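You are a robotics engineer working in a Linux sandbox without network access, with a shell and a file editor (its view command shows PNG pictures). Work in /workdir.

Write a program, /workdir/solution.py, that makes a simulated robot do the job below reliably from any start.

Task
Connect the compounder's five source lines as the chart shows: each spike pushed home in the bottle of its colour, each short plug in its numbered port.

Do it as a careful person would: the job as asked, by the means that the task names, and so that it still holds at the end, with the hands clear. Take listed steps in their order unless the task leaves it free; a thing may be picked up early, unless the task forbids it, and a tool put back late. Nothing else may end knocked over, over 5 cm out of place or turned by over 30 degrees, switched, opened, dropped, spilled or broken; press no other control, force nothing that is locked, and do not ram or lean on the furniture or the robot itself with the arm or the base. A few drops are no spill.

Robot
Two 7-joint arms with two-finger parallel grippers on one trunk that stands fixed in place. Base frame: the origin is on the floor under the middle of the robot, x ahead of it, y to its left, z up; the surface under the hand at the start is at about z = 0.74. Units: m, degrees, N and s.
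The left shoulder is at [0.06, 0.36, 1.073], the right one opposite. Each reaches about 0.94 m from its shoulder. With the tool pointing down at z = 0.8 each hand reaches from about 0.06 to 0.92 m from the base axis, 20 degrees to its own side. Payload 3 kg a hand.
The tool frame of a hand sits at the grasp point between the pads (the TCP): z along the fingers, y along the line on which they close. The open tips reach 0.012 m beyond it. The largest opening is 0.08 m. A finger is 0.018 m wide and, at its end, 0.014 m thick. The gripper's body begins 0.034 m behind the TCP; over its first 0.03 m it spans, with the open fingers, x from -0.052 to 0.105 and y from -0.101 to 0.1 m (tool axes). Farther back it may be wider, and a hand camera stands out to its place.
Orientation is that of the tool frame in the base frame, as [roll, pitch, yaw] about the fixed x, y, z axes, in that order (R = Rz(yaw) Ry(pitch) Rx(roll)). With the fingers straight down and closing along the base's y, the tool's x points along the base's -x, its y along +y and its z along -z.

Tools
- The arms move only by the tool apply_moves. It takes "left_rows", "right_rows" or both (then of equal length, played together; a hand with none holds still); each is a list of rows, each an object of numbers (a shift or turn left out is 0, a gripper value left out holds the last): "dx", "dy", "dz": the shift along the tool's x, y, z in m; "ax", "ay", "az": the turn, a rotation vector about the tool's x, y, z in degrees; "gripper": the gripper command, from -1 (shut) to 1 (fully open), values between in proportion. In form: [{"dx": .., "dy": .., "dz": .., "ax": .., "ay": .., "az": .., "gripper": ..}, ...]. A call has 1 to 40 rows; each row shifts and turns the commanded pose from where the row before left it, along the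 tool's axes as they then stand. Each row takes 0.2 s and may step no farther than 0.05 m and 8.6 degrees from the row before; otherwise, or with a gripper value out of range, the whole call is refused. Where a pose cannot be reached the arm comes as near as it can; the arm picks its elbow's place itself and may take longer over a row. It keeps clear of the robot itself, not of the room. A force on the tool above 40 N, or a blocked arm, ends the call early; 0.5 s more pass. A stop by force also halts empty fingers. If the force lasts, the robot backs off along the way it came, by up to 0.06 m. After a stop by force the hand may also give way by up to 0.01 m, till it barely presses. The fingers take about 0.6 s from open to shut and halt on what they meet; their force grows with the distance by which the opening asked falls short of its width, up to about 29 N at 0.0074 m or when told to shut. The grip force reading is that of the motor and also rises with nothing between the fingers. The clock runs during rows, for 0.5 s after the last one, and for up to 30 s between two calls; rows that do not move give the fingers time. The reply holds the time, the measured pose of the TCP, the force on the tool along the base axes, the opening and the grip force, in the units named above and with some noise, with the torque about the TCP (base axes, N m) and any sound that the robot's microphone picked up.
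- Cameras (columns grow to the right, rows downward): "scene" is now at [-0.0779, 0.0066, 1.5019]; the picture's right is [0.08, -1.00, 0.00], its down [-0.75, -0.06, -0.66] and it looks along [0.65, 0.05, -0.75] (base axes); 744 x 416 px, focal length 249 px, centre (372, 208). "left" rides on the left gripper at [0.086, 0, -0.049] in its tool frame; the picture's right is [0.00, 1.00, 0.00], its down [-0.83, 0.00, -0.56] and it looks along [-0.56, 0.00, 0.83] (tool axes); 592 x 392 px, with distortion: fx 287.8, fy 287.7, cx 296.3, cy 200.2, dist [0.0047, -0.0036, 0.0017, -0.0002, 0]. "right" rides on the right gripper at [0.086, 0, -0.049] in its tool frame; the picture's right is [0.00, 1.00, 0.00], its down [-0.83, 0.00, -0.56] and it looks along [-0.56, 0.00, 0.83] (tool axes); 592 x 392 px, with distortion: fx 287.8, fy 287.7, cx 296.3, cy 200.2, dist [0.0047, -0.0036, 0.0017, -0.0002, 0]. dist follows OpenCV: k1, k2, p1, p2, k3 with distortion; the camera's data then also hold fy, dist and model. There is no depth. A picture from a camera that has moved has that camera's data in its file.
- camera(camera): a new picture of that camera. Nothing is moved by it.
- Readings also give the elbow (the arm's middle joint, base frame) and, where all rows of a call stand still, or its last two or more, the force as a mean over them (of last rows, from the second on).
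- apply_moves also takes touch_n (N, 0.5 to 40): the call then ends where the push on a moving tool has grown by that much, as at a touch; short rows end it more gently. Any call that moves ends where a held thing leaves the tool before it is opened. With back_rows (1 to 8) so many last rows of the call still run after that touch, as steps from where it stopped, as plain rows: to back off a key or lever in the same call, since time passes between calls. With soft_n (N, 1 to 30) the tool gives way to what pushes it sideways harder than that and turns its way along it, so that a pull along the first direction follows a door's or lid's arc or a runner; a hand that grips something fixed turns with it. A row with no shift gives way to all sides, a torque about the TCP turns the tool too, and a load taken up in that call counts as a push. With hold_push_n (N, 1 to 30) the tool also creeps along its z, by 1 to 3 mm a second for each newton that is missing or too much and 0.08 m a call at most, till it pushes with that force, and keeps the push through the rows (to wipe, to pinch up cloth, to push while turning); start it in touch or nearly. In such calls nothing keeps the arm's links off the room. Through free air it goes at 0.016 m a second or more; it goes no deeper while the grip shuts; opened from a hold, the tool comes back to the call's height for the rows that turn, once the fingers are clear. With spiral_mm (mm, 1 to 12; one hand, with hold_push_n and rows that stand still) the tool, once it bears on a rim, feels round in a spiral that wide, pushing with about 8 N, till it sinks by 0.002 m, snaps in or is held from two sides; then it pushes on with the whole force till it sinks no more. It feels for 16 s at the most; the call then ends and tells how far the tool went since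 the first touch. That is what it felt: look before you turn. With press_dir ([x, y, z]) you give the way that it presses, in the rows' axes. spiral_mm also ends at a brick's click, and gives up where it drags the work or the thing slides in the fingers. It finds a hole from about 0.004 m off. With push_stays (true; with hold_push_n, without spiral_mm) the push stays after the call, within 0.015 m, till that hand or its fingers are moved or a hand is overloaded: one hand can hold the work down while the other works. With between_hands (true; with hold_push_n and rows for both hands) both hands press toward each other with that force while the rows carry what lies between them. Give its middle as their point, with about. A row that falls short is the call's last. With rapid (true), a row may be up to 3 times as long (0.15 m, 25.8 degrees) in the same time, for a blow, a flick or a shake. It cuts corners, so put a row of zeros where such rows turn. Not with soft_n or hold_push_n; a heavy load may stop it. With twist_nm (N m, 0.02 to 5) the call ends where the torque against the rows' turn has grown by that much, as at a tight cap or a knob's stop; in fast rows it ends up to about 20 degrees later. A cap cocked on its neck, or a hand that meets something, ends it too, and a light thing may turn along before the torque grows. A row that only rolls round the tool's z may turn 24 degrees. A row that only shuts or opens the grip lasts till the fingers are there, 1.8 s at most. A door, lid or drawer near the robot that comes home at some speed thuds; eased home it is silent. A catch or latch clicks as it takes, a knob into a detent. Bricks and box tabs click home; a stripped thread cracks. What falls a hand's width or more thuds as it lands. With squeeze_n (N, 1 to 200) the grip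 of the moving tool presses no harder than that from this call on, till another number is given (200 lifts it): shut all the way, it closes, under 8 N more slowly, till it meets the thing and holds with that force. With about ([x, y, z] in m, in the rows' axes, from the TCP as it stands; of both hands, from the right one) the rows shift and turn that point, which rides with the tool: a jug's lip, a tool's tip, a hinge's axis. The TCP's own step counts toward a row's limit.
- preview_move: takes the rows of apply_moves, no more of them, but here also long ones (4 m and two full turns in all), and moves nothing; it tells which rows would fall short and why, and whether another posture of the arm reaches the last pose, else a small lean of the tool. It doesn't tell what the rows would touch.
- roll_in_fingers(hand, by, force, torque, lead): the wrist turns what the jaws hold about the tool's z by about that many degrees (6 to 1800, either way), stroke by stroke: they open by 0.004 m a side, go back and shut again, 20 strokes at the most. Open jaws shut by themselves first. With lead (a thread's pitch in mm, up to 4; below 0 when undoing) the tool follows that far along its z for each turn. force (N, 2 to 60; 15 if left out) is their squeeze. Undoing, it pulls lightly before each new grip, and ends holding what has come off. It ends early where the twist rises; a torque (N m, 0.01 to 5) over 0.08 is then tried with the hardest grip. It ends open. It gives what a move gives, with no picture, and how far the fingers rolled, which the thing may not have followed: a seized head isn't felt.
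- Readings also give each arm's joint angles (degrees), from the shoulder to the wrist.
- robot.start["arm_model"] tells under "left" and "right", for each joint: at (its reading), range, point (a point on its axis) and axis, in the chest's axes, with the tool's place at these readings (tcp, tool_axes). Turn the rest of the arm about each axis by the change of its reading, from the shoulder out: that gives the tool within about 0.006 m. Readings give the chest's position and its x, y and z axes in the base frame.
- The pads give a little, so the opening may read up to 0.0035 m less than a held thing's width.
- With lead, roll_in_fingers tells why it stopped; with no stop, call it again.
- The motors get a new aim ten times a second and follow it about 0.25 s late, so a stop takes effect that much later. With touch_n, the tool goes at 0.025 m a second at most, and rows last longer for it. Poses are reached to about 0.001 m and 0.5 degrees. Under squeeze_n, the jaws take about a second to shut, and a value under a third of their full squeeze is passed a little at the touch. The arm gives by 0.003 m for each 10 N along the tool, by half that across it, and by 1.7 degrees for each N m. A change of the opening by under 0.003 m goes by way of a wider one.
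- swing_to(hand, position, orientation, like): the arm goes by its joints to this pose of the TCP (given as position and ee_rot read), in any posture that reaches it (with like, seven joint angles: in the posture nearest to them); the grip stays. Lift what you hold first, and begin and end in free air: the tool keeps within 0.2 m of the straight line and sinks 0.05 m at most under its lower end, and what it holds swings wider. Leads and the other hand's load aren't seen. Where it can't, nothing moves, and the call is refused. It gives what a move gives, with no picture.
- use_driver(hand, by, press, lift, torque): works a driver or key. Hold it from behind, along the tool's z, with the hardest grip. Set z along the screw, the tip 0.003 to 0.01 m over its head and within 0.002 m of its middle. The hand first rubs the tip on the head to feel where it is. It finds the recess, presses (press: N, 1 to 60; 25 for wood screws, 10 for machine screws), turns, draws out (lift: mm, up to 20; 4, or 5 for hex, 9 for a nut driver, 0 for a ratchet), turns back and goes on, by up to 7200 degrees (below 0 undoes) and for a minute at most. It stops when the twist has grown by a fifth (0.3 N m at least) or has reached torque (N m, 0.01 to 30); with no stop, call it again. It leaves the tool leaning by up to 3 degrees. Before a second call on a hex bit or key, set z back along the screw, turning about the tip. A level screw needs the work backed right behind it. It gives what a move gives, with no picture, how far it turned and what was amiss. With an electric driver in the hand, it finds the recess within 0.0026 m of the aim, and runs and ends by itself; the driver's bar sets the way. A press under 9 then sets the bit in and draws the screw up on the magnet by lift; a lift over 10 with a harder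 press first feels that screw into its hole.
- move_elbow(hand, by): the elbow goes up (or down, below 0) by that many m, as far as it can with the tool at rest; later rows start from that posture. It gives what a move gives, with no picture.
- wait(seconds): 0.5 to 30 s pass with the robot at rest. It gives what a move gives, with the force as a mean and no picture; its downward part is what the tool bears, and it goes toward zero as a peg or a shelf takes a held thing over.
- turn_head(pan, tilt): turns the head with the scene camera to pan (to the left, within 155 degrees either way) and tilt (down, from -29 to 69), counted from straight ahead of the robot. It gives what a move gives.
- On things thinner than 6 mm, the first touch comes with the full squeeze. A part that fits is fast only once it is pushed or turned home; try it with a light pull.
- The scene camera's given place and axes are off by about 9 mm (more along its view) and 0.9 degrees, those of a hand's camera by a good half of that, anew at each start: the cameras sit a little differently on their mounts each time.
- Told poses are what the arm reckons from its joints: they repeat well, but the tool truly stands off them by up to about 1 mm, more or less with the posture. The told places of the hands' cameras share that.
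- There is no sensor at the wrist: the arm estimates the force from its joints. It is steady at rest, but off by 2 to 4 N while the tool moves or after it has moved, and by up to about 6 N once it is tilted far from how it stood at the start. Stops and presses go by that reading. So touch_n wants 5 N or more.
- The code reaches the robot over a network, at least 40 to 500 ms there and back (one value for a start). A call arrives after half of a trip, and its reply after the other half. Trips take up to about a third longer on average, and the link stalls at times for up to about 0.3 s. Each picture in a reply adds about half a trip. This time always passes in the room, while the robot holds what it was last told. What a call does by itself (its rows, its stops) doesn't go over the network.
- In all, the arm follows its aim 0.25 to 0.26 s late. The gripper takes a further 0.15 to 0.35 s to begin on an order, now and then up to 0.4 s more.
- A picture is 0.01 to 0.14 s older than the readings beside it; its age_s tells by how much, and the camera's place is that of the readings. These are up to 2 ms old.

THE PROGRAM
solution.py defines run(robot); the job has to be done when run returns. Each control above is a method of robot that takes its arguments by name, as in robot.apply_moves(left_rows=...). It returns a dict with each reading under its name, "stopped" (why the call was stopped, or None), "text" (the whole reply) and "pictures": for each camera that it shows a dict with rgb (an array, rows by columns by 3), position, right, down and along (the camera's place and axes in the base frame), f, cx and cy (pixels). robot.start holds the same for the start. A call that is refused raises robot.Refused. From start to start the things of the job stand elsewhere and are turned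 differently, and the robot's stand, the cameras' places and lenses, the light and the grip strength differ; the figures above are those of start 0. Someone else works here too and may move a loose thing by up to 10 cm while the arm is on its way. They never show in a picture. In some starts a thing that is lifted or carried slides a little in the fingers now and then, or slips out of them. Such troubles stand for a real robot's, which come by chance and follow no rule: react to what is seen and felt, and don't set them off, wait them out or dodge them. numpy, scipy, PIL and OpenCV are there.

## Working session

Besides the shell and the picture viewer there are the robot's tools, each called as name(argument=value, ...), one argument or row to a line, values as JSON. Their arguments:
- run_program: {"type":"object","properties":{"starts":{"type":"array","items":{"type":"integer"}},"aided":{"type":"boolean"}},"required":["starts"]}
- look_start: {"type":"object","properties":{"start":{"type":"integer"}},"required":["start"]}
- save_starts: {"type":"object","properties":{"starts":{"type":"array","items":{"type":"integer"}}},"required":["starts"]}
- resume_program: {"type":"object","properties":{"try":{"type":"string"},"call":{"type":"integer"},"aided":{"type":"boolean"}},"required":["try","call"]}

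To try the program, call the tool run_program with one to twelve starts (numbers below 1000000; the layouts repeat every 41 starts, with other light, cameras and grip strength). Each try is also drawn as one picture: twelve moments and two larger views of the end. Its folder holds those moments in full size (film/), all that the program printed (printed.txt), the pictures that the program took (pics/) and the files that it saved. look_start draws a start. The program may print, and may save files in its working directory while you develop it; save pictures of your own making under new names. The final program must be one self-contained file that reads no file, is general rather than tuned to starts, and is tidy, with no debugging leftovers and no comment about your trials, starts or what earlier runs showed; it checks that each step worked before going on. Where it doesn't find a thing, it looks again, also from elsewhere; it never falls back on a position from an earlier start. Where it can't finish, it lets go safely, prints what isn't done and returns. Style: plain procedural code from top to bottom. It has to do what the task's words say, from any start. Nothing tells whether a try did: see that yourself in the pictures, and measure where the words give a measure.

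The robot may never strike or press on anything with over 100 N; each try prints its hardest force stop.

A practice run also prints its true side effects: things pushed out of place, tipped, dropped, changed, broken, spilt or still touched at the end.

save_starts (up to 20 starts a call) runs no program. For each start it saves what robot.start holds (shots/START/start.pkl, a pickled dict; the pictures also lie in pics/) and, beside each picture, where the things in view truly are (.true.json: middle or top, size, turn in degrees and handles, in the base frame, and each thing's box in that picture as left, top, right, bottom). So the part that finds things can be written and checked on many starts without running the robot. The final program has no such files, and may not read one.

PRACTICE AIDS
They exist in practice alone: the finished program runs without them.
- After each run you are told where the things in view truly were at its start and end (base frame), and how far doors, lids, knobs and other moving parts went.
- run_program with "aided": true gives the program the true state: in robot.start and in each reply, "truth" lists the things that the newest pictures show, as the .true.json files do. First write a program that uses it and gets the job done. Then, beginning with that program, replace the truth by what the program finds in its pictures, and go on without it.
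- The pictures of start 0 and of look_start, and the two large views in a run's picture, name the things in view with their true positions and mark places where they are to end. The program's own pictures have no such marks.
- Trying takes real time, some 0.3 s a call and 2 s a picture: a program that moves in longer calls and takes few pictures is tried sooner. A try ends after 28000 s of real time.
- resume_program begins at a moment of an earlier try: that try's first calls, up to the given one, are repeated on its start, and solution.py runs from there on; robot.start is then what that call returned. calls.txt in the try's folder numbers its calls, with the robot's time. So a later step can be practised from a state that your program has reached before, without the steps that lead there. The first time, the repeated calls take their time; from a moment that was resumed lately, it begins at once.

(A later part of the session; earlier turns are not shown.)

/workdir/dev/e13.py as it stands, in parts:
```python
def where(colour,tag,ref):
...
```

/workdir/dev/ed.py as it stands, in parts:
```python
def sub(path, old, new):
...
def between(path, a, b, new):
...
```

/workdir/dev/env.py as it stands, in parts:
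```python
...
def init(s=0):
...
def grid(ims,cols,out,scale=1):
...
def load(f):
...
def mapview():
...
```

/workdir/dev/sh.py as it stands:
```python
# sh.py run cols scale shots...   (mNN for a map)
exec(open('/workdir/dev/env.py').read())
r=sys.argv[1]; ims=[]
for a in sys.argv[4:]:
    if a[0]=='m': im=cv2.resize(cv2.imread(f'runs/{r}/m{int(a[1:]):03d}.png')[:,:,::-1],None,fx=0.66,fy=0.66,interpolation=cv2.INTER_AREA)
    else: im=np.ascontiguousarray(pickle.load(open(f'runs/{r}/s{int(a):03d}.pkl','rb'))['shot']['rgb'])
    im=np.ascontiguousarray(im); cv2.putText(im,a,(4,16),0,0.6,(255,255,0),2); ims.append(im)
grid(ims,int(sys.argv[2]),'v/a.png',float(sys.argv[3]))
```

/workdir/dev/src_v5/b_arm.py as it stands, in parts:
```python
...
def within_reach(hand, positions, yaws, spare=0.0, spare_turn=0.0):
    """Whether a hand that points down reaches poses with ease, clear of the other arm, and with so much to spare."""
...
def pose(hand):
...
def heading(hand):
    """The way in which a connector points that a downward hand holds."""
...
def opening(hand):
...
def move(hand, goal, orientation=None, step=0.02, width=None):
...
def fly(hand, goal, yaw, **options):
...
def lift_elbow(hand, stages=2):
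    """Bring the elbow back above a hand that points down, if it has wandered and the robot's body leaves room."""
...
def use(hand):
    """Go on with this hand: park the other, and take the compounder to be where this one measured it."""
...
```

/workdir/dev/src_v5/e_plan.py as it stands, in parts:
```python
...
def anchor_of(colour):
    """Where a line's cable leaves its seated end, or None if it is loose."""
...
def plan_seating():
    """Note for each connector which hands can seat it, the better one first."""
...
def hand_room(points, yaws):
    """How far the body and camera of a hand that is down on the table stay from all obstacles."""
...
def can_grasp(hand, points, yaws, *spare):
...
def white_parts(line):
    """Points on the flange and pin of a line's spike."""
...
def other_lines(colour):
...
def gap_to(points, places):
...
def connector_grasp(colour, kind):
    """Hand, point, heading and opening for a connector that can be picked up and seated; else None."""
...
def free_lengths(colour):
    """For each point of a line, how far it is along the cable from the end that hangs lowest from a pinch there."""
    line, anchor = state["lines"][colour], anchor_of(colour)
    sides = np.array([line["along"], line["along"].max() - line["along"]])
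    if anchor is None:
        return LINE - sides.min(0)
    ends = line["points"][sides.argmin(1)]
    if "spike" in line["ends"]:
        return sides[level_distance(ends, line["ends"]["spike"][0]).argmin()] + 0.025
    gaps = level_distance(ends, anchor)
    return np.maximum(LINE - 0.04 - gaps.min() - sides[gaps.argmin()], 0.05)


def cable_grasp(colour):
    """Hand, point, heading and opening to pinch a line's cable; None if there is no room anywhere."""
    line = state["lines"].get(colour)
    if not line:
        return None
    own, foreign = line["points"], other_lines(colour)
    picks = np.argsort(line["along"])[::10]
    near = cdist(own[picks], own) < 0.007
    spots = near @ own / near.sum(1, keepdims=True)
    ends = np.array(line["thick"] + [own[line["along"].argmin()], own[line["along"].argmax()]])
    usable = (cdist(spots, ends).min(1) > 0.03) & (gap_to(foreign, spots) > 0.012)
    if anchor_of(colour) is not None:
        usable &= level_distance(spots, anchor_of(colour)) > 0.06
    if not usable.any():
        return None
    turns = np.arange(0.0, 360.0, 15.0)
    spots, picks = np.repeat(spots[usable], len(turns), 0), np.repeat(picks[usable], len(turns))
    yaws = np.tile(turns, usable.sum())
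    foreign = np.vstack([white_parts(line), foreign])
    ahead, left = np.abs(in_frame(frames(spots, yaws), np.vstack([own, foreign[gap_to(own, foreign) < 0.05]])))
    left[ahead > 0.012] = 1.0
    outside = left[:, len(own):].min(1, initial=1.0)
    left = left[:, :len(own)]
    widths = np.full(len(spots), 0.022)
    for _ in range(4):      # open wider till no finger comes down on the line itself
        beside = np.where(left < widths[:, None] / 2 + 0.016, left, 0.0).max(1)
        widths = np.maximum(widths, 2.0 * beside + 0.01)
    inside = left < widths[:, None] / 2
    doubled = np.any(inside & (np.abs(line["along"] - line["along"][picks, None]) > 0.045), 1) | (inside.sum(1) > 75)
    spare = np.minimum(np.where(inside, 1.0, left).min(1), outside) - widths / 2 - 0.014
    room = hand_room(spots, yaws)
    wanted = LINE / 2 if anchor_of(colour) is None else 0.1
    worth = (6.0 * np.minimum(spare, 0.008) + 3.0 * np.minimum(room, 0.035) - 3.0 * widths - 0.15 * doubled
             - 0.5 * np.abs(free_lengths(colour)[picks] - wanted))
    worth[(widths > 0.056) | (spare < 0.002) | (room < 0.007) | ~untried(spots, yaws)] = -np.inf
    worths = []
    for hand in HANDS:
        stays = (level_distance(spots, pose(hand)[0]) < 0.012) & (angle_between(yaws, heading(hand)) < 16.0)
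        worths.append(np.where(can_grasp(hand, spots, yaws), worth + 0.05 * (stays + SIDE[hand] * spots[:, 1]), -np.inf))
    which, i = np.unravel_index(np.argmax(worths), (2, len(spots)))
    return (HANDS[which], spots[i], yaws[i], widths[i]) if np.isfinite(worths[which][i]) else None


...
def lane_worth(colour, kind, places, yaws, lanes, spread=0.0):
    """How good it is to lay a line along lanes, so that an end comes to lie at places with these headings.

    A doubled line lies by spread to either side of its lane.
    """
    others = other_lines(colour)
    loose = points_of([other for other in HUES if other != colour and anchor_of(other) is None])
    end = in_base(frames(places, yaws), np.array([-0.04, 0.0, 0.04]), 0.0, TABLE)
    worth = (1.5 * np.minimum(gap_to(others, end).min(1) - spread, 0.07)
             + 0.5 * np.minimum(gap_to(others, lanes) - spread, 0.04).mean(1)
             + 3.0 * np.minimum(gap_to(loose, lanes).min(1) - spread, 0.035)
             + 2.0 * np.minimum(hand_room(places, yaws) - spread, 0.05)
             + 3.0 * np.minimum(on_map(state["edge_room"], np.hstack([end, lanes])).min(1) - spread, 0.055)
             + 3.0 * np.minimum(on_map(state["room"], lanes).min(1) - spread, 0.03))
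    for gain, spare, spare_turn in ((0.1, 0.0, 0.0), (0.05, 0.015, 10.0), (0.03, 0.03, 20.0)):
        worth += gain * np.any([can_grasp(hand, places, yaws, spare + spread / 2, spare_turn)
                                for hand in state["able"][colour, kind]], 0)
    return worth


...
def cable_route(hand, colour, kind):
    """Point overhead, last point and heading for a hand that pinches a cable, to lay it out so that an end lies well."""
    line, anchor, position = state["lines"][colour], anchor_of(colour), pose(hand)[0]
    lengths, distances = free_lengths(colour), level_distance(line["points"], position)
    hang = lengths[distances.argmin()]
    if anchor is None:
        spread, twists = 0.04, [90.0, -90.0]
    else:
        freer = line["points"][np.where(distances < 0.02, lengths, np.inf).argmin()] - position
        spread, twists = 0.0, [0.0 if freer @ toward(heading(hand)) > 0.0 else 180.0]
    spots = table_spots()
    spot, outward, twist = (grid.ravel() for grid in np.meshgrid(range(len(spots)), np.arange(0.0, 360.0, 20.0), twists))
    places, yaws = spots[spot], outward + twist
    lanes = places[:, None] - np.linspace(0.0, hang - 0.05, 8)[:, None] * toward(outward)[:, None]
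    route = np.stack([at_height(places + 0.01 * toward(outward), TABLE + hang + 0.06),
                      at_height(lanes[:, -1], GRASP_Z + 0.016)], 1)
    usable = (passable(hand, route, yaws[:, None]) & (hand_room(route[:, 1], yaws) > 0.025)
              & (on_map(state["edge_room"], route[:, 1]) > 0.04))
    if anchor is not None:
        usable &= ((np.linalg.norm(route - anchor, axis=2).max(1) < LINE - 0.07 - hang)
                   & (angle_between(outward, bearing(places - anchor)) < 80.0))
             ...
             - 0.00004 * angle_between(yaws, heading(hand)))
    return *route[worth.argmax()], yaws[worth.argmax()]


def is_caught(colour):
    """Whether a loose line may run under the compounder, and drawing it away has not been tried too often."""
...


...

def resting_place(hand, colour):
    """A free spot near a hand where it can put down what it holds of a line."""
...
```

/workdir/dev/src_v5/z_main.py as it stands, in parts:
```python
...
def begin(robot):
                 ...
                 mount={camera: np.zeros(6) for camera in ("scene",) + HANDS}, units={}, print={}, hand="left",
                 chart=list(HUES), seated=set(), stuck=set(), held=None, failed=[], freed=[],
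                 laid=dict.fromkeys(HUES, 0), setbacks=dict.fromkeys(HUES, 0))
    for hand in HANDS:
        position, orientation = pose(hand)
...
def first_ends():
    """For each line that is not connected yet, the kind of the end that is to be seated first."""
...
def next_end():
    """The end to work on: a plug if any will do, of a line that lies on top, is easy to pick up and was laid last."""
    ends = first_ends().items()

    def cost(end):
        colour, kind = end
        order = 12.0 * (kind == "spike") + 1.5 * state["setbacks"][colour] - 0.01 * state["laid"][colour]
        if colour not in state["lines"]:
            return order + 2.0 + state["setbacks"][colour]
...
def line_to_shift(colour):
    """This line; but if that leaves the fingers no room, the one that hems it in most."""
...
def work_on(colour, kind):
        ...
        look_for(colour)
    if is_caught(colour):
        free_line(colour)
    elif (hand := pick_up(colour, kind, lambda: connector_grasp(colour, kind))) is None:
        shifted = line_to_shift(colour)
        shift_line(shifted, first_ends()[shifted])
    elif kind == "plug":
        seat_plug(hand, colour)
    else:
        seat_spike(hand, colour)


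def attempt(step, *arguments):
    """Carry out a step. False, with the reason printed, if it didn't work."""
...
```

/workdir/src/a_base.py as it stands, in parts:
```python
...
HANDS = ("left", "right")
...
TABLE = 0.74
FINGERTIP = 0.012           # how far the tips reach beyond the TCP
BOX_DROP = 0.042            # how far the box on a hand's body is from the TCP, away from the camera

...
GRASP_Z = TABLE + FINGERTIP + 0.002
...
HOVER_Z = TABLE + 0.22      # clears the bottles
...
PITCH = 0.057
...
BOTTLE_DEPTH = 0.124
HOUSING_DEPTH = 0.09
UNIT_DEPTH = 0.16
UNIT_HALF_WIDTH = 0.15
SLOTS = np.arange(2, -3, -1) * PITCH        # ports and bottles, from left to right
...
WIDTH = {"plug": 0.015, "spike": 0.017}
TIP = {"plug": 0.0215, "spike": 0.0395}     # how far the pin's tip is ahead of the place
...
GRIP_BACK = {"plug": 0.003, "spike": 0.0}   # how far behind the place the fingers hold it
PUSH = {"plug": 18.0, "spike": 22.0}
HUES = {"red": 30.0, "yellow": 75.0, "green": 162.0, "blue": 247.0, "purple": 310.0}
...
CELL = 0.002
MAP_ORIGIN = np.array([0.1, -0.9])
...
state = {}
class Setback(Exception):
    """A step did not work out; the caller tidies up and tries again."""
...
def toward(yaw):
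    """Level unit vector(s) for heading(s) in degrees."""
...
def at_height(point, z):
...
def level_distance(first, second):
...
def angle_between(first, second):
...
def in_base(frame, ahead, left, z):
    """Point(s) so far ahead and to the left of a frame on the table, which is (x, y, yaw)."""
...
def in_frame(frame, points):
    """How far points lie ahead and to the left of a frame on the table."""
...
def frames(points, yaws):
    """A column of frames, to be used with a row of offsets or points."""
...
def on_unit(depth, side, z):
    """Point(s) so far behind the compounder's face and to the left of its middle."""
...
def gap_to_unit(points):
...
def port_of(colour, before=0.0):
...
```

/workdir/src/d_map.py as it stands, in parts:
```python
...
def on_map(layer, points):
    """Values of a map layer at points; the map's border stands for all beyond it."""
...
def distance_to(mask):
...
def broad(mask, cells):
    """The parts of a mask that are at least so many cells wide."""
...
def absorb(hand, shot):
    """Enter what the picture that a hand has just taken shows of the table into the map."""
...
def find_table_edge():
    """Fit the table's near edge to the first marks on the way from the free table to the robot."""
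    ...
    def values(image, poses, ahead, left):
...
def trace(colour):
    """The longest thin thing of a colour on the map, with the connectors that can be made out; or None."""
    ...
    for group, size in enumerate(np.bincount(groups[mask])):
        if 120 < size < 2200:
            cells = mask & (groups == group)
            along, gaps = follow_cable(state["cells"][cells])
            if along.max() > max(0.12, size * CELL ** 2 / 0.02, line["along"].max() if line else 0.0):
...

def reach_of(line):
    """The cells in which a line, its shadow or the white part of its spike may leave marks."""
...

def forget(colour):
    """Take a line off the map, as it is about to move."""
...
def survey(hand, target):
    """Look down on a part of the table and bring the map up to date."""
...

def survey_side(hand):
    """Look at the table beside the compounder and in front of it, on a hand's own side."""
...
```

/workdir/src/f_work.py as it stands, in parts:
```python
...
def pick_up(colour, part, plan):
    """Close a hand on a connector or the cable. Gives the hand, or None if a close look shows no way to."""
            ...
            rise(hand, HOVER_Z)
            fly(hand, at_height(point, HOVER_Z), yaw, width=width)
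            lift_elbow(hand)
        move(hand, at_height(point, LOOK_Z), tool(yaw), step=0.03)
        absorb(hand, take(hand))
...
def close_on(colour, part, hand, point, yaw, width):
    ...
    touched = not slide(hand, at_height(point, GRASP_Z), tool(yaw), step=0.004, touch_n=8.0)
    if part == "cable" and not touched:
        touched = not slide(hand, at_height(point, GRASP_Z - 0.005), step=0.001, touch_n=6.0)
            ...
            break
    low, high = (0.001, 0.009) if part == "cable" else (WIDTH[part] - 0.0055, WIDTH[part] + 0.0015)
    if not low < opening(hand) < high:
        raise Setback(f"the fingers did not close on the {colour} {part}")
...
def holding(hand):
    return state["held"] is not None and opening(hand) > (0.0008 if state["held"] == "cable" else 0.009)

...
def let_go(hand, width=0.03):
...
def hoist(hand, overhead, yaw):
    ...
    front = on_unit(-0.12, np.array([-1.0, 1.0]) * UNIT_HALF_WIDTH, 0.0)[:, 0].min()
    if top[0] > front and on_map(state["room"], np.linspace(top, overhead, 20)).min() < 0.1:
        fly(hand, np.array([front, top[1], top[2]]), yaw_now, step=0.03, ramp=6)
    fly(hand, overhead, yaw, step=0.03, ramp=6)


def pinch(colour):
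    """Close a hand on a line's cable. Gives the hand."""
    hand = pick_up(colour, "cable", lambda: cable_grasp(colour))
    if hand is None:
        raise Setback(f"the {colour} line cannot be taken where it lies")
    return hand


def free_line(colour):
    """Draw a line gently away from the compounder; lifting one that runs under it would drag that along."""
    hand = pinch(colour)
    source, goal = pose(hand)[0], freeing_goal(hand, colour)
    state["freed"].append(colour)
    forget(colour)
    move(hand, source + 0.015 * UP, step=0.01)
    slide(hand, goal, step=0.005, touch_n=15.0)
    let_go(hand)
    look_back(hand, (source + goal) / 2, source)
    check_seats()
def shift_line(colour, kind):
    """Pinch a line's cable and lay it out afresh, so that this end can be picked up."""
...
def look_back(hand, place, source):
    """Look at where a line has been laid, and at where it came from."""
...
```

View /workdir/v/a.png

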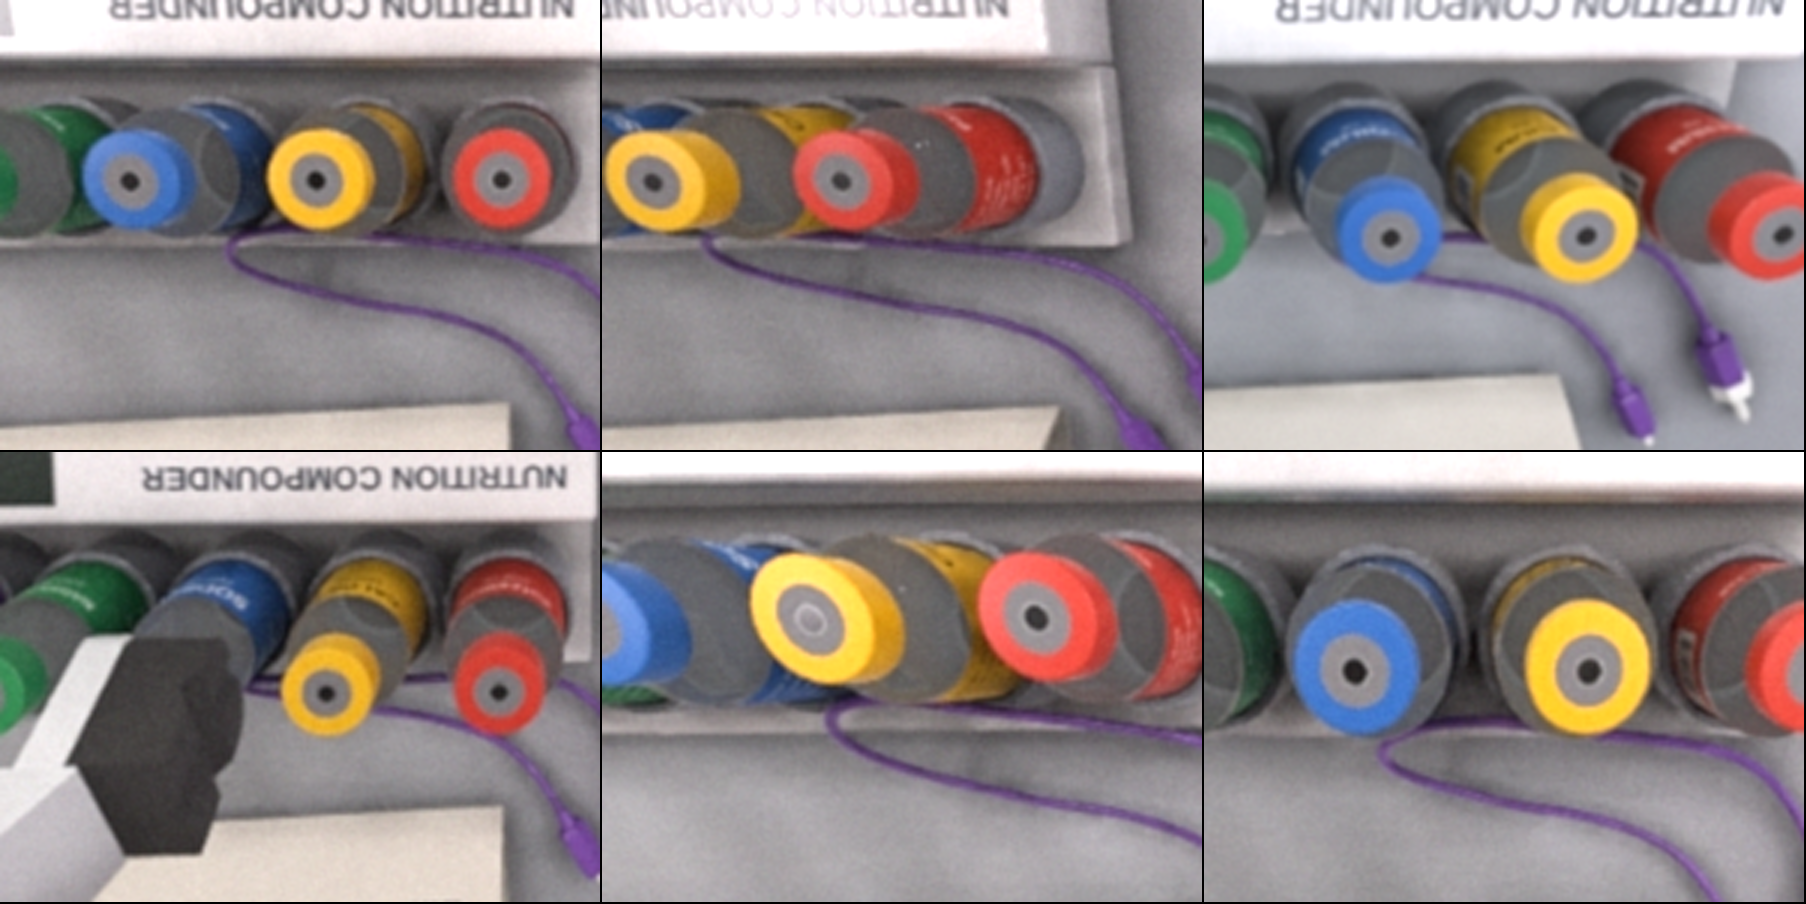

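```bash
cd /workdir && python - <<'E'
import pickle
for n in range(56,66):
    d=pickle.load(open(f'/workdir/runs/033_start52/s{n:03d}.pkl','rb'))
    print(n,d['reading']['t'],[(t['name'],t['centre']) for t in d['truth'] if 'knob' in t['name'] or 'yellow line' in t['name']])
E
ls runs/033_start52/film runs/033_start52/pics | head -30; awk '$0 ~ / (49[0-9]|5[0-4][0-9])\./' runs/033_start52/calls.txt | cut -c1-200 | head -30; python dev/sh.py 033_start52 3 1.0 59 60 61 62 63 m60
```

```text
56 476.1 [('yellow line spike', [0.755, 0.35, 0.747]), ('yellow line plug', [0.731, 0.313, 0.746])]
57 479.8 [('yellow line spike', [0.755, 0.35, 0.747])]
58 489.5 [('yellow line spike', [0.755, 0.35, 0.747])]
59 493.5 [('yellow line spike', [0.755, 0.35, 0.747])]
60 505.4 [('yellow line spike', [0.755, 0.35, 0.747]), ('yellow line plug', [0.731, 0.313, 0.746]), ('carrying knob', [0.66, 0.41, 0.773])]
61 540.5 [('yellow line spike', [0.433, 0.298, 0.748]), ('yellow line plug', [0.762, 0.22, 0.749]), ('carrying knob', [0.689, 0.398, 0.753])]
62 543.1 [('yellow line spike', [0.433, 0.298, 0.748]), ('yellow line plug', [0.762, 0.22, 0.749])]
63 548.7 [('yellow line spike', [0.433, 0.298, 0.748]), ('carrying knob', [0.689, 0.398, 0.753])]
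64 578.5 [('yellow line spike', [0.363, 0.344, 0.747]), ('yellow line plug', [0.526, 0.302, 0.749])]
65 584.9 [('yellow line spike', [0.363, 0.344, 0.747]), ('yellow line plug', [0.526, 0.302, 0.749])]
runs/033_start52/film:
00_0s.png
01_30s.png
02_73s.png
03_102s.png
04_155s.png
05_226s.png
06_317s.png
07_440s.png
08_606s.png
09_713s.png
10_843s.png
11_964s.png

runs/033_start52/pics:
000_left.json
000_left.png
000_right.json
000_right.png
000_scene.json
000_scene.png
006_scene.json
006_scene.png
009_left.json
009_left.png
011_left.json
011_left.png
014_left.json
014_left.png
016_left.json
240 493.5 s apply_moves
241 493.6 s camera
242 495.6 s apply_moves
243 499.4 s apply_moves
244 503.2 s apply_moves
245 505.4 s apply_moves
246 505.5 s camera
247 508.4 s apply_moves
248 509.5 s apply_moves
249 511.3 s apply_moves
250 513.3 s apply_moves
251 514.1 s apply_moves
252 515.9 s apply_moves
253 520.7 s apply_moves
254 523.5 s apply_moves
255 526.4 s apply_moves
256 534.0 s apply_moves
257 535.2 s apply_moves
258 536.9 s apply_moves
259 540.5 s apply_moves
260 540.6 s camera
261 543.1 s apply_moves
262 543.3 s camera
263 547.1 s apply_moves
264 548.7 s apply_moves
265 548.8 s camera
```

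View /workdir/v/a.png

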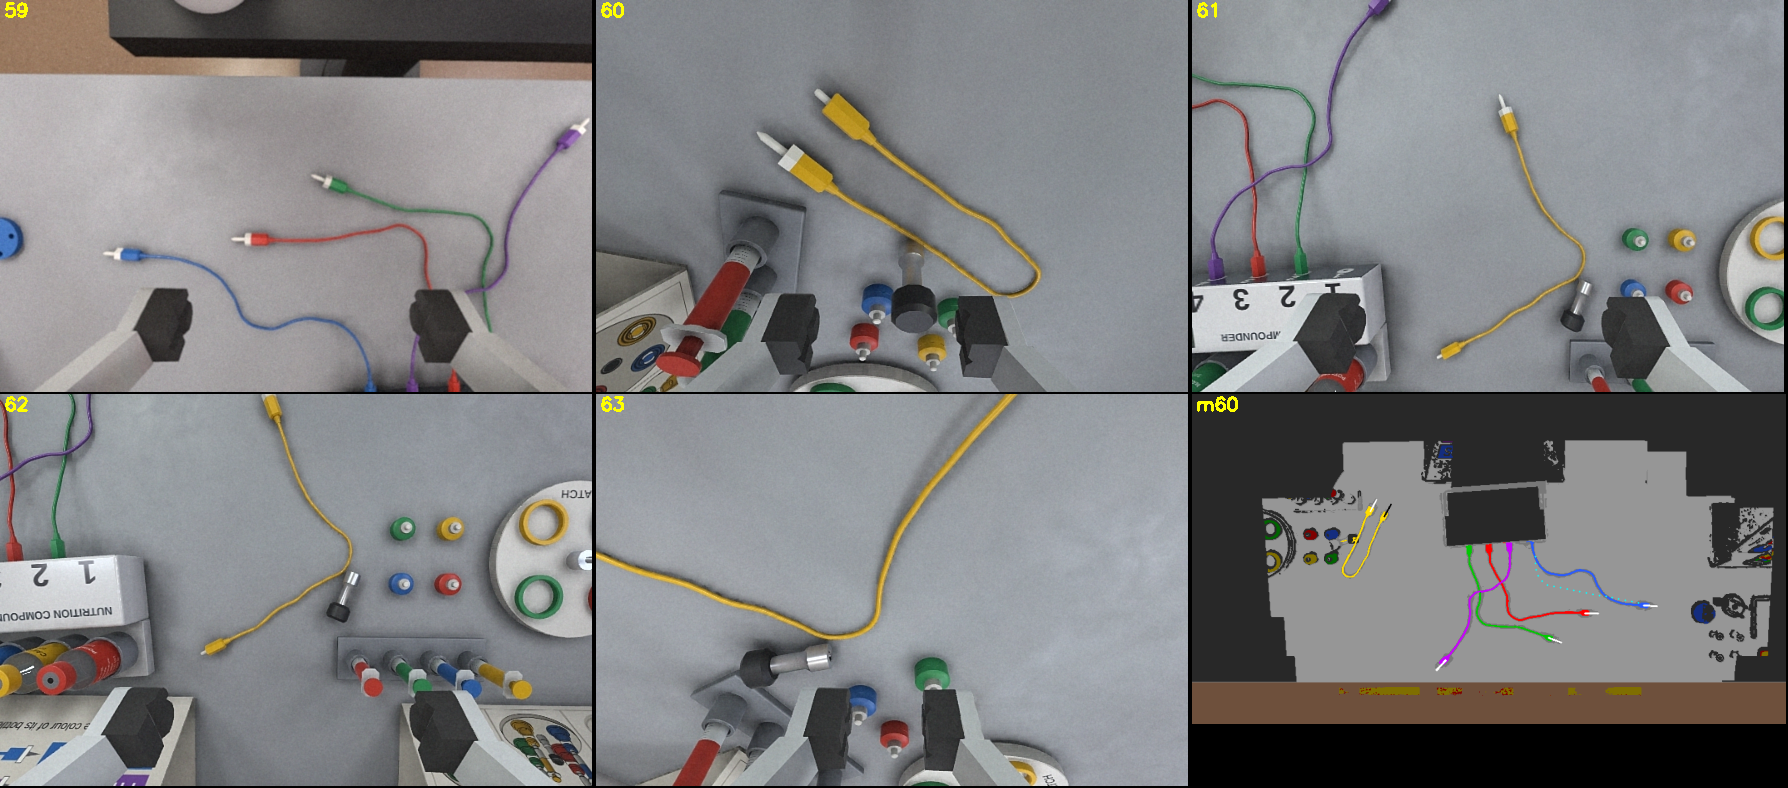

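```bash
cd /workdir && cat > /tmp/e.py <<'E'
exec(open('/workdir/dev/ed.py').read())
sub('src/a_base.py','''BOX_DROP =''','''BACK = 0.78                 # from this x on stand the leaning charts
BOX_DROP =''')
sub('src/a_base.py','''PUSH = {''','''HELD_WIDTH = {"plug": (0.0095, 0.0165), "spike": (0.0115, 0.0185), "cable": (0.001, 0.009), "line": (0.001, 0.05)}
PUSH = {''')
# map
between('src/d_map.py','def reach_of(line):','def forget(colour):','''def reach_of(line, exact=False):
    """The cells in which a line, its shadow or the white part of its spike may leave marks."""
    cells = distance_to(line["mask"]) < 0.015
    known = line["ends"].values() if exact else []
    for place, yaw in known:
        ahead, left = in_frame((*place[:2], yaw), state["cells"])
        cells |= np.hypot(ahead - np.clip(ahead, 0.0, TIP["spike"]), left) < 0.02
    for near in line["thick"]:
        if all(level_distance(place, near) > 0.02 for place, _ in known):
            cells |= level_distance(state["cells"], near) < 0.05
    return cells


def read_map():
    """Trace the lines on the map; all other marks are obstacles."""
    state["lines"] = {colour: line for colour in HUES if (line := trace(colour))}
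    obstacles = state["marked"] & state["on_table"]
    for line in state["lines"].values():
        obstacles &= ~reach_of(line, exact=True)
    state["edge_room"] = distance_to(~state["on_table"])
    tall = broad((state["tall"] == 1.0) & (state["edge_room"] > 0.05) & (gap_to_unit(state["cells"]) > 0.07), 9)
    obstacles = broad(obstacles, 2) | tall
    depth, side = in_frame(state["unit"], state["cells"])
    obstacles[(depth > -0.016) & (depth < UNIT_DEPTH + 0.016) & (np.abs(side) < UNIT_HALF_WIDTH + 0.016)] = False
    obstacles |= np.logical_or.accumulate(obstacles & (state["cells"][..., 0] > BACK), 0)
    obstacles |= (depth > 0.0) & (depth < HOUSING_DEPTH) & (np.abs(side) < UNIT_HALF_WIDTH)
    obstacles |= np.hypot(depth - BOTTLE_DEPTH, side - np.clip(side, SLOTS[-1], SLOTS[0])) < PITCH / 2
    state["room"], state["tall_room"] = distance_to(obstacles), distance_to(tall)


''')
sub('src/d_map.py','''def survey_side(hand):''','''def survey_round(colour):
    """Fill in the map round a line's connectors, where the fingers have hidden it so far."""
    line = state["lines"][colour]
    x, y, _ = np.mean(line["thick"] or line["points"], 0)
    for ahead in (0.0, 0.08):
        survey(HANDS[int(y < 0.0)], np.array([min(x + ahead, 0.88), y, TABLE]))


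def survey_side(hand):''')
# planning
sub('src/e_plan.py','''def cable_grasp(colour):
    """Hand, point, heading and opening to pinch a line's cable; None if there is no room anywhere."""
    line = state["lines"].get(colour)
    if not line:
        return None
    own, foreign = line["points"], other_lines(colour)
''','''def cable_grasp(colour, anyhow=False):
    """Hand, point, heading and opening to pinch a line's cable, or anyhow any part of it; None if there is no room."""
    line = state["lines"].get(colour)
    if not line:
        return None
    own, foreign = line["points"], other_lines(colour)
''')
sub('src/e_plan.py','''(cdist(spots, ends).min(1) > 0.03) &''','''(anyhow | (cdist(spots, ends).min(1) > 0.03)) &''')
sub('src/e_plan.py','''    foreign = np.vstack([white_parts(line), foreign])
    ahead, left = np.abs(in_frame(frames(spots, yaws), np.vstack([own, foreign[gap_to(own, foreign) < 0.05]])))
    left[ahead > 0.012] = 1.0
    outside = left[:, len(own):].min(1, initial=1.0)
    left = left[:, :len(own)]
''','''    nearby = np.vstack([own, white_parts(line), foreign[gap_to(own, foreign) < 0.06]])
    ahead, left = np.abs(in_frame(frames(spots, yaws), nearby))
    left[ahead > 0.012] = 1.0
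    left, outside = np.hsplit(left, [len(own) + anyhow * len(white_parts(line))])
''')
sub('src/e_plan.py','''    doubled = np.any(inside & (np.abs(line["along"] - line["along"][picks, None]) > 0.045), 1) | (inside.sum(1) > 75)
    spare = np.minimum(np.where(inside, 1.0, left).min(1), outside) - widths / 2 - 0.014
''','''    remote = np.abs(line["along"] - line["along"][picks, None]) > 0.045
    doubled = np.any(inside[:, :len(own)] & remote, 1) | (inside.sum(1) > 75)
    spare = np.hstack([np.where(inside, 1.0, left), outside]).min(1) - widths / 2 - 0.014
''')
sub('src/e_plan.py','''(widths > 0.056) |''','''(widths > (0.08 if anyhow else 0.056)) |''')
sub('src/e_plan.py','''((0.1, 0.0, 0.0), (0.05, 0.015, 10.0), (0.03, 0.03, 20.0))''','''((0.1, 0.0, 0.0), (0.05, 0.015, 10.0), (0.03, 0.03, 20.0), (0.02, 0.03, 45.0))''')
sub('src/e_plan.py','''    if anchor is None:
        spread, twists''','''    if anchor is None and hang < 0.35:
        spread, twists''')
sub('src/e_plan.py','''    if not usable.any():
        raise Setback(f"there is no free place''','''    for place, yaw in state["shifted"][colour, kind][-4:]:       # what has not helped is not done again
        usable &= (level_distance(places, place) > 0.06) | (angle_between(outward, yaw) > 30.0)
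    if not usable.any():
        raise Setback(f"there is no free place''')
sub('src/e_plan.py','''    return *route[worth.argmax()], yaws[worth.argmax()]
''','''    i = worth.argmax()
    state["shifted"][colour, kind].append((places[i], outward[i]))
    return *route[i], yaws[i]
''')
between('src/e_plan.py','def is_caught(colour):','def resting_place','''def clearance(points):
    return np.minimum(on_map(state["room"], points), gap_to_unit(points))


def is_caught(colour):
    """Whether a loose line may run under the compounder or upset something, and drawing it away is still of use."""
    if colour not in state["lines"] or anchor_of(colour) is not None or state["freed"].count(colour) >= 3:
        return False
    points = state["lines"][colour]["points"]
    return gap_to_unit(points).min() < 0.008 or on_map(state["tall_room"], points).min() < 0.02


def freeing_goal(hand, colour):
    """Where a hand that holds a line goes, to draw it away along the table from what it is nearest to."""
    line, position, anchor = state["lines"][colour], pose(hand)[0], anchor_of(colour)
    gaps = clearance(line["points"])
    lengths = np.abs(line["along"] - line["along"][level_distance(line["points"], position).argmin()])
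    i = np.where(gaps < gaps.min() + 0.004, lengths, np.inf).argmin()
    outward, pull = (grid.ravel() for grid in np.meshgrid(np.arange(0.0, 360.0, 5.0), [0.07, 0.03]))
    goals = at_height(line["points"][i] + (lengths[i] + pull)[:, None] * toward(outward), GRASP_Z + 0.03)
    yaws = np.full(len(goals), heading(hand))
    ways = np.linspace(position, goals, 13)[1:]
    room = np.min([hand_room(points, yaws) for points in ways], 0)
    gain = clearance(line["points"][i] + 0.05 * toward(outward)) - gaps[i]
    before_ports = gap_to(port_of(colour, 0.03) + (SLOTS - SLOTS[state["chart"].index(colour)])[:, None]
                          * toward(state["unit"][2] + 90.0), ways).min(0) < 0.06
    usable = (can_grasp(hand, goals, yaws) & (room > 0.004) & (gain > 0.008) & ~before_ports
              & (on_map(state["edge_room"], goals) > 0.05))
    if anchor is not None:
        usable &= level_distance(goals, anchor) < 0.25
    if not usable.any():
        raise Setback(f"there is no room to draw the {colour} line away")
    worth = np.minimum(room, 0.02) + 0.5 * gain + 0.5 * pull + 0.3 * np.minimum(hand_room(goals, yaws), 0.05)
    return goals[np.where(usable, worth, -np.inf).argmax()]


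''')
sub('src/e_plan.py','''    before_ports = gap_to(port_of(colour, 0.03) + (SLOTS - SLOTS[state["chart"].index(colour)])[:, None]
                          * toward(state["unit"][2] + 90.0), ways).min(0) < 0.06
''','''    before_ports = gap_to(on_unit(-0.03, SLOTS, 0.0), ways[3:]).min(0) < 0.06
''')
# work
sub('src/f_work.py','''            fly(hand, at_height(point, HOVER_Z), yaw, width=width)
            lift_elbow(hand)
''','''            fly(hand, np.array([min(point[0], BACK - 0.11), point[1], HOVER_Z]), yaw, width=width)
            lift_elbow(hand)
            if point[0] > BACK - 0.11:
                move(hand, at_height(point, HOVER_Z), step=0.03)
''')
sub('src/f_work.py','''    if part == "cable" and not touched:''','''    if part not in WIDTH and not touched:''')
sub('src/f_work.py','''    low, high = (0.001, 0.009) if part == "cable" else (WIDTH[part] - 0.0055, WIDTH[part] + 0.0015)
    if not low < opening(hand) < high:''','''    if not HELD_WIDTH[part][0] < opening(hand) < HELD_WIDTH[part][1]:''')
sub('src/f_work.py','''(0.0008 if state["held"] == "cable" else 0.009)''','''(0.009 if state["held"] in WIDTH else 0.0008)''')
between('src/f_work.py','def pinch(colour):','    source, goal = pose','''def free_line(colour):
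    """Draw a line gently out of a tight spot; to lift it there might drag along or upset what it touches."""
    def plan():
        return cable_grasp(colour) or cable_grasp(colour, anyhow=True)
    if colour in state["lines"] and not cable_grasp(colour):
        survey_round(colour)
    hand = pick_up(colour, "line", plan)
    if hand is None:
        raise Setback(f"the {colour} line cannot be taken where it lies")
''')
sub('src/f_work.py','''    hand = pinch(colour)
    source = pose(hand)[0]
''','''    hand = pick_up(colour, "cable", lambda: cable_grasp(colour))
    if hand is None:
        raise Setback(f"the {colour} cable cannot be pinched where it lies")
    source = pose(hand)[0]
''')
sub('src/f_work.py','''    let_go(hand)
    look_back(hand, (source + goal) / 2, source)''','''    let_go(hand, max(0.03, opening(hand) + 0.015))
    look_back(hand, (source + goal) / 2, source)''')
sub('src/f_work.py','''    if top[0] > front and on_map(state["room"], np.linspace(top, overhead, 20)).min() < 0.1:
        fly(hand, np.array([front, top[1], top[2]]), yaw_now, step=0.03, ramp=6)
''','''    if top[0] > front and on_map(state["room"], np.linspace(top, overhead, 20)).min() < 0.1:
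        exits = top + np.array([[front - top[0], aside, 0.0] for aside in (0.0, 0.04, -0.04, 0.08, -0.08, 0.12, -0.12)])
        room = on_map(state["room"], np.linspace(top, exits, 12)[1:]).clip(max=0.07).sum(0)
        fly(hand, exits[(room * within_reach(hand, exits, yaw_now)).argmax()], yaw_now, step=0.03, ramp=6)
''')
# main
sub('src/z_main.py','''held=None, failed=[], freed=[],
''','''held=None, failed=[], freed=[],
                 shifted={(colour, kind): [] for colour in HUES for kind in WIDTH},
''')
sub('src/z_main.py','''    """The end to work on: a plug if any will do, of a line that lies on top, is easy to pick up and was laid last."""
''','''    """The end to work on: a plug if any will do, of a line that lies on top and is easy to pick up.

    Spikes go into the outer bottles first, as a seated spike's cable may fall over the caps farther out.
    So the plugs of those lines come last, which leaves them on top.
    """
''')
sub('src/z_main.py','''        order = 12.0 * (kind == "spike") + 1.5 * state["setbacks"][colour] - 0.01 * state["laid"][colour]
''','''        outer = abs(SLOTS[state["bottles"].index(colour)]) / PITCH
        order = 15.0 - 1.2 * outer if kind == "spike" else 1.2 * outer
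        order += 1.5 * state["setbacks"][colour] - 0.01 * state["laid"][colour]
''')
between('src/z_main.py','    if is_caught(colour):','def attempt(step','''    if is_caught(colour):
        free_line(colour)
    elif hand := pick_up(colour, kind, lambda: connector_grasp(colour, kind)):
        (seat_plug if kind == "plug" else seat_spike)(hand, colour)
    elif cable_grasp(shifted := line_to_shift(colour)):
        shift_line(shifted, first_ends()[shifted])
    else:
        free_line(colour)


''')
E
python /tmp/e.py && cat > dev/t19.py <<'E'
exec(open('dev/env.py').read())
ims=[]
px=lambda p:(int(round((p[1]-MAP_ORIGIN[1])/CELL)),int(round((p[0]-MAP_ORIGIN[0])/CELL)))
def foot(im,p,y,w,col):
    for a,l in (([-.03,.03,.03,-.03],[-.101,-.101,.101,.101]),([-.105,.052,.052,-.105],[-.05,-.05,.05,.05]),([-.009,.009,.009,-.009],[-w/2,-w/2,w/2,w/2])):
        cv2.polylines(im,[np.array([px(q) for q in in_base((*p[:2],y),np.array(a),np.array(l),0)])],True,col,1)
for run,lay,ns,c in (('035_start15',15,(7,8,14,15),'purple'),('035_start15',15,(7,8,14,15,16),'purple'),('035_start15',15,(7,8,14,15,16,20),'purple'),('035_start11',11,(7,8,14,15),'yellow'),('035_start11',11,(7,8,14,15,16),'yellow'),('035_start11',11,(7,8,14,15,16,21),'yellow')):
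    init(lay); state['chart']=['yellow','green','red','purple','blue']; state['bottles']=['red','yellow','blue','green','purple']
    for k,n in enumerate(ns):
        d=load(f'runs/{run}/s{n:03d}.pkl'); absorb(d['shot']['camera'],d['shot'])
        if k==3: find_table_edge()
    read_map(); plan_seating(); im=mapview(); R=dict(state['reading']); state['reading']=R
    print(run,ns,{k:bool(is_caught(k)) for k in HUES},cable_grasp(c),cable_grasp(c,True))
    g=cable_grasp(c) or cable_grasp(c,True)
    if g:
        h=g[0]; R[h+'_position']=g[1]; R[h+'_ee_rot']=[180,0,g[2]+180]; foot(im,*g[1:],(0,255,255))
        try: goal=freeing_goal(h,c); print(goal,hand_room(g[1][None],np.array([g[2]]))); foot(im,goal,*g[2:],(255,128,0))
        except Setback as e: print(e)
    ims.append(im[::-1,::-1][30:400,130:560])
grid(ims,3,'v/a.png',1.4)
E
python dev/t19.py
```

```text
035_start15 (7, 8, 14, 15) {'red': False, 'yellow': False, 'green': False, 'blue': False, 'purple': True} None None
035_start15 (7, 8, 14, 15, 16) {'red': False, 'yellow': False, 'green': False, 'blue': False, 'purple': True} None ('left', array([0.801, 0.234, 0.743]), np.float64(270.0), np.float64(0.05397953117607822))
[0.8313 0.2673 0.784 ] [0.0176]
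035_start15 (7, 8, 14, 15, 16, 20) {'red': False, 'yellow': False, 'green': False, 'blue': False, 'purple': False} None None
035_start11 (7, 8, 14, 15) {'red': False, 'yellow': True, 'green': False, 'blue': False, 'purple': False} None ('left', array([0.7337, 0.3075, 0.743 ]), np.float64(90.0), np.float64(0.049384615384615575))
there is no room to draw the yellow line away
035_start11 (7, 8, 14, 15, 16) {'red': False, 'yellow': True, 'green': False, 'blue': False, 'purple': False} None ('left', array([0.5481, 0.4057, 0.743 ]), np.float64(30.0), np.float64(0.06795255477107687))
[0.4622 0.3242 0.784 ] [0.0108]
035_start11 (7, 8, 14, 15, 16, 21) {'red': False, 'yellow': True, 'green': False, 'blue': False, 'purple': False} None ('left', array([0.5474, 0.407 , 0.743 ]), np.float64(30.0), np.float64(0.07099806695894646))
[0.4462 0.3711 0.784 ] [0.0112]
```

View /workdir/v/a.png

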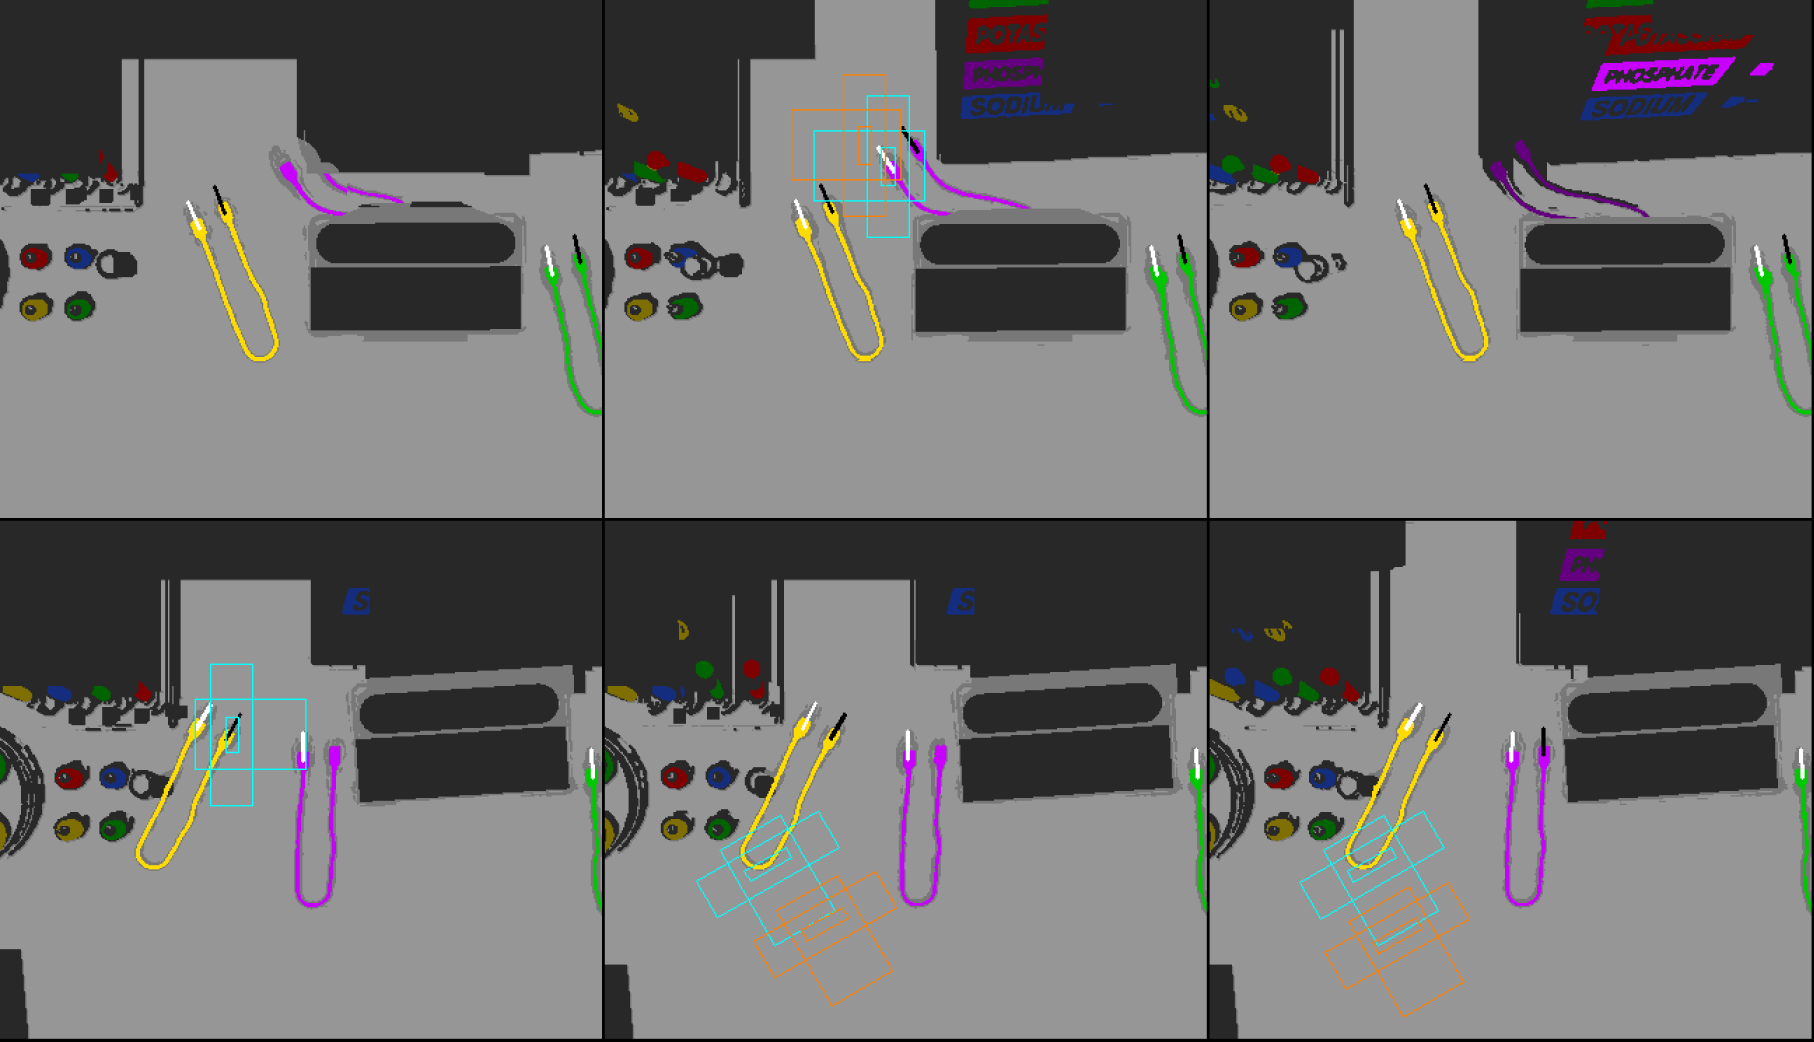

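```bash
cd /workdir && cat > /tmp/e.py <<'E'
exec(open('/workdir/dev/ed.py').read())
sub('src/d_map.py','''        if 120 < size < 2200:
            cells = mask & (groups == group)
''','''        cells = mask & (groups == group) if 120 < size < 2200 else None
        if cells is not None and state["cells"][cells][:, 0].min() < BACK + 0.04:
''')
between('src/e_plan.py','def freeing_goal','def resting_place','''def freeing_goal(hand, colour):
    """Where a hand that holds a line goes, to draw it away along the table from what it is nearest to."""
    line, position, anchor = state["lines"][colour], pose(hand)[0], anchor_of(colour)
    gaps = clearance(line["points"])
    lengths = np.abs(line["along"] - line["along"][level_distance(line["points"], position).argmin()])
    touching = gaps < gaps.min() + 0.004
    i = np.where(touching, lengths, np.inf).argmin()
    outward, pull = (grid.ravel() for grid in np.meshgrid(np.arange(0.0, 360.0, 5.0), np.arange(-0.13, 0.28, 0.04)))
    goals = at_height(line["points"][i] + (lengths[i] + pull)[:, None] * toward(outward), GRASP_Z + 0.03)
    yaws = np.full(len(goals), heading(hand))
    ways = np.linspace(position, goals, 17)[1:]
    room = np.min([hand_room(points, yaws) for points in ways], 0)
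    gain = clearance(line["points"][i] + 0.05 * toward(outward)) - gaps[i]
    usable = (can_grasp(hand, goals, yaws) & (room > 0.004) & (gain > 0.008) & (lengths[i] + pull > 0.05)
              & (on_map(state["edge_room"], goals) > 0.05)
              & (gap_to(on_unit(-0.03, SLOTS, 0.0), ways[4:]).min(0) > 0.06))
    if anchor is not None:
        usable &= level_distance(goals, anchor) < 0.25
    if not usable.any():
        raise Setback(f"there is no room to draw the {colour} line away")
    worth = (np.minimum(room, 0.02) + 0.3 * np.minimum(hand_room(goals, yaws), 0.05) + 0.5 * gain
             - 0.3 * np.abs(pull - 0.07 - np.ptp(lengths[touching])) - 0.5 * np.maximum(goals[:, 0] - 0.7, 0.0))
    return goals[np.where(usable, worth, -np.inf).argmax()]


''')
sub('src/e_plan.py','.count(colour) >= 3','.count(colour) >= 4')
E
python /tmp/e.py && python dev/t19.py
```

```text
035_start15 (7, 8, 14, 15) {'red': False, 'yellow': False, 'green': False, 'blue': False, 'purple': True} None None
035_start15 (7, 8, 14, 15, 16) {'red': False, 'yellow': False, 'green': False, 'blue': False, 'purple': True} None ('left', array([0.801, 0.234, 0.743]), np.float64(270.0), np.float64(0.05397953117607822))
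[0.6869 0.2993 0.784 ] [0.0176]
035_start15 (7, 8, 14, 15, 16, 20) {'red': False, 'yellow': False, 'green': False, 'blue': False, 'purple': True} None None
035_start11 (7, 8, 14, 15) {'red': False, 'yellow': True, 'green': False, 'blue': False, 'purple': False} None ('left', array([0.7337, 0.3075, 0.743 ]), np.float64(90.0), np.float64(0.049384615384615575))
[0.4056 0.2425 0.784 ] [0.012]
035_start11 (7, 8, 14, 15, 16) {'red': False, 'yellow': True, 'green': False, 'blue': False, 'purple': False} None ('left', array([0.5481, 0.4057, 0.743 ]), np.float64(30.0), np.float64(0.06795255477107687))
[0.4259 0.3073 0.784 ] [0.0108]
035_start11 (7, 8, 14, 15, 16, 21) {'red': False, 'yellow': True, 'green': False, 'blue': False, 'purple': False} None ('left', array([0.5474, 0.407 , 0.743 ]), np.float64(30.0), np.float64(0.07099806695894646))
[0.4257 0.3042 0.784 ] [0.0112]
```

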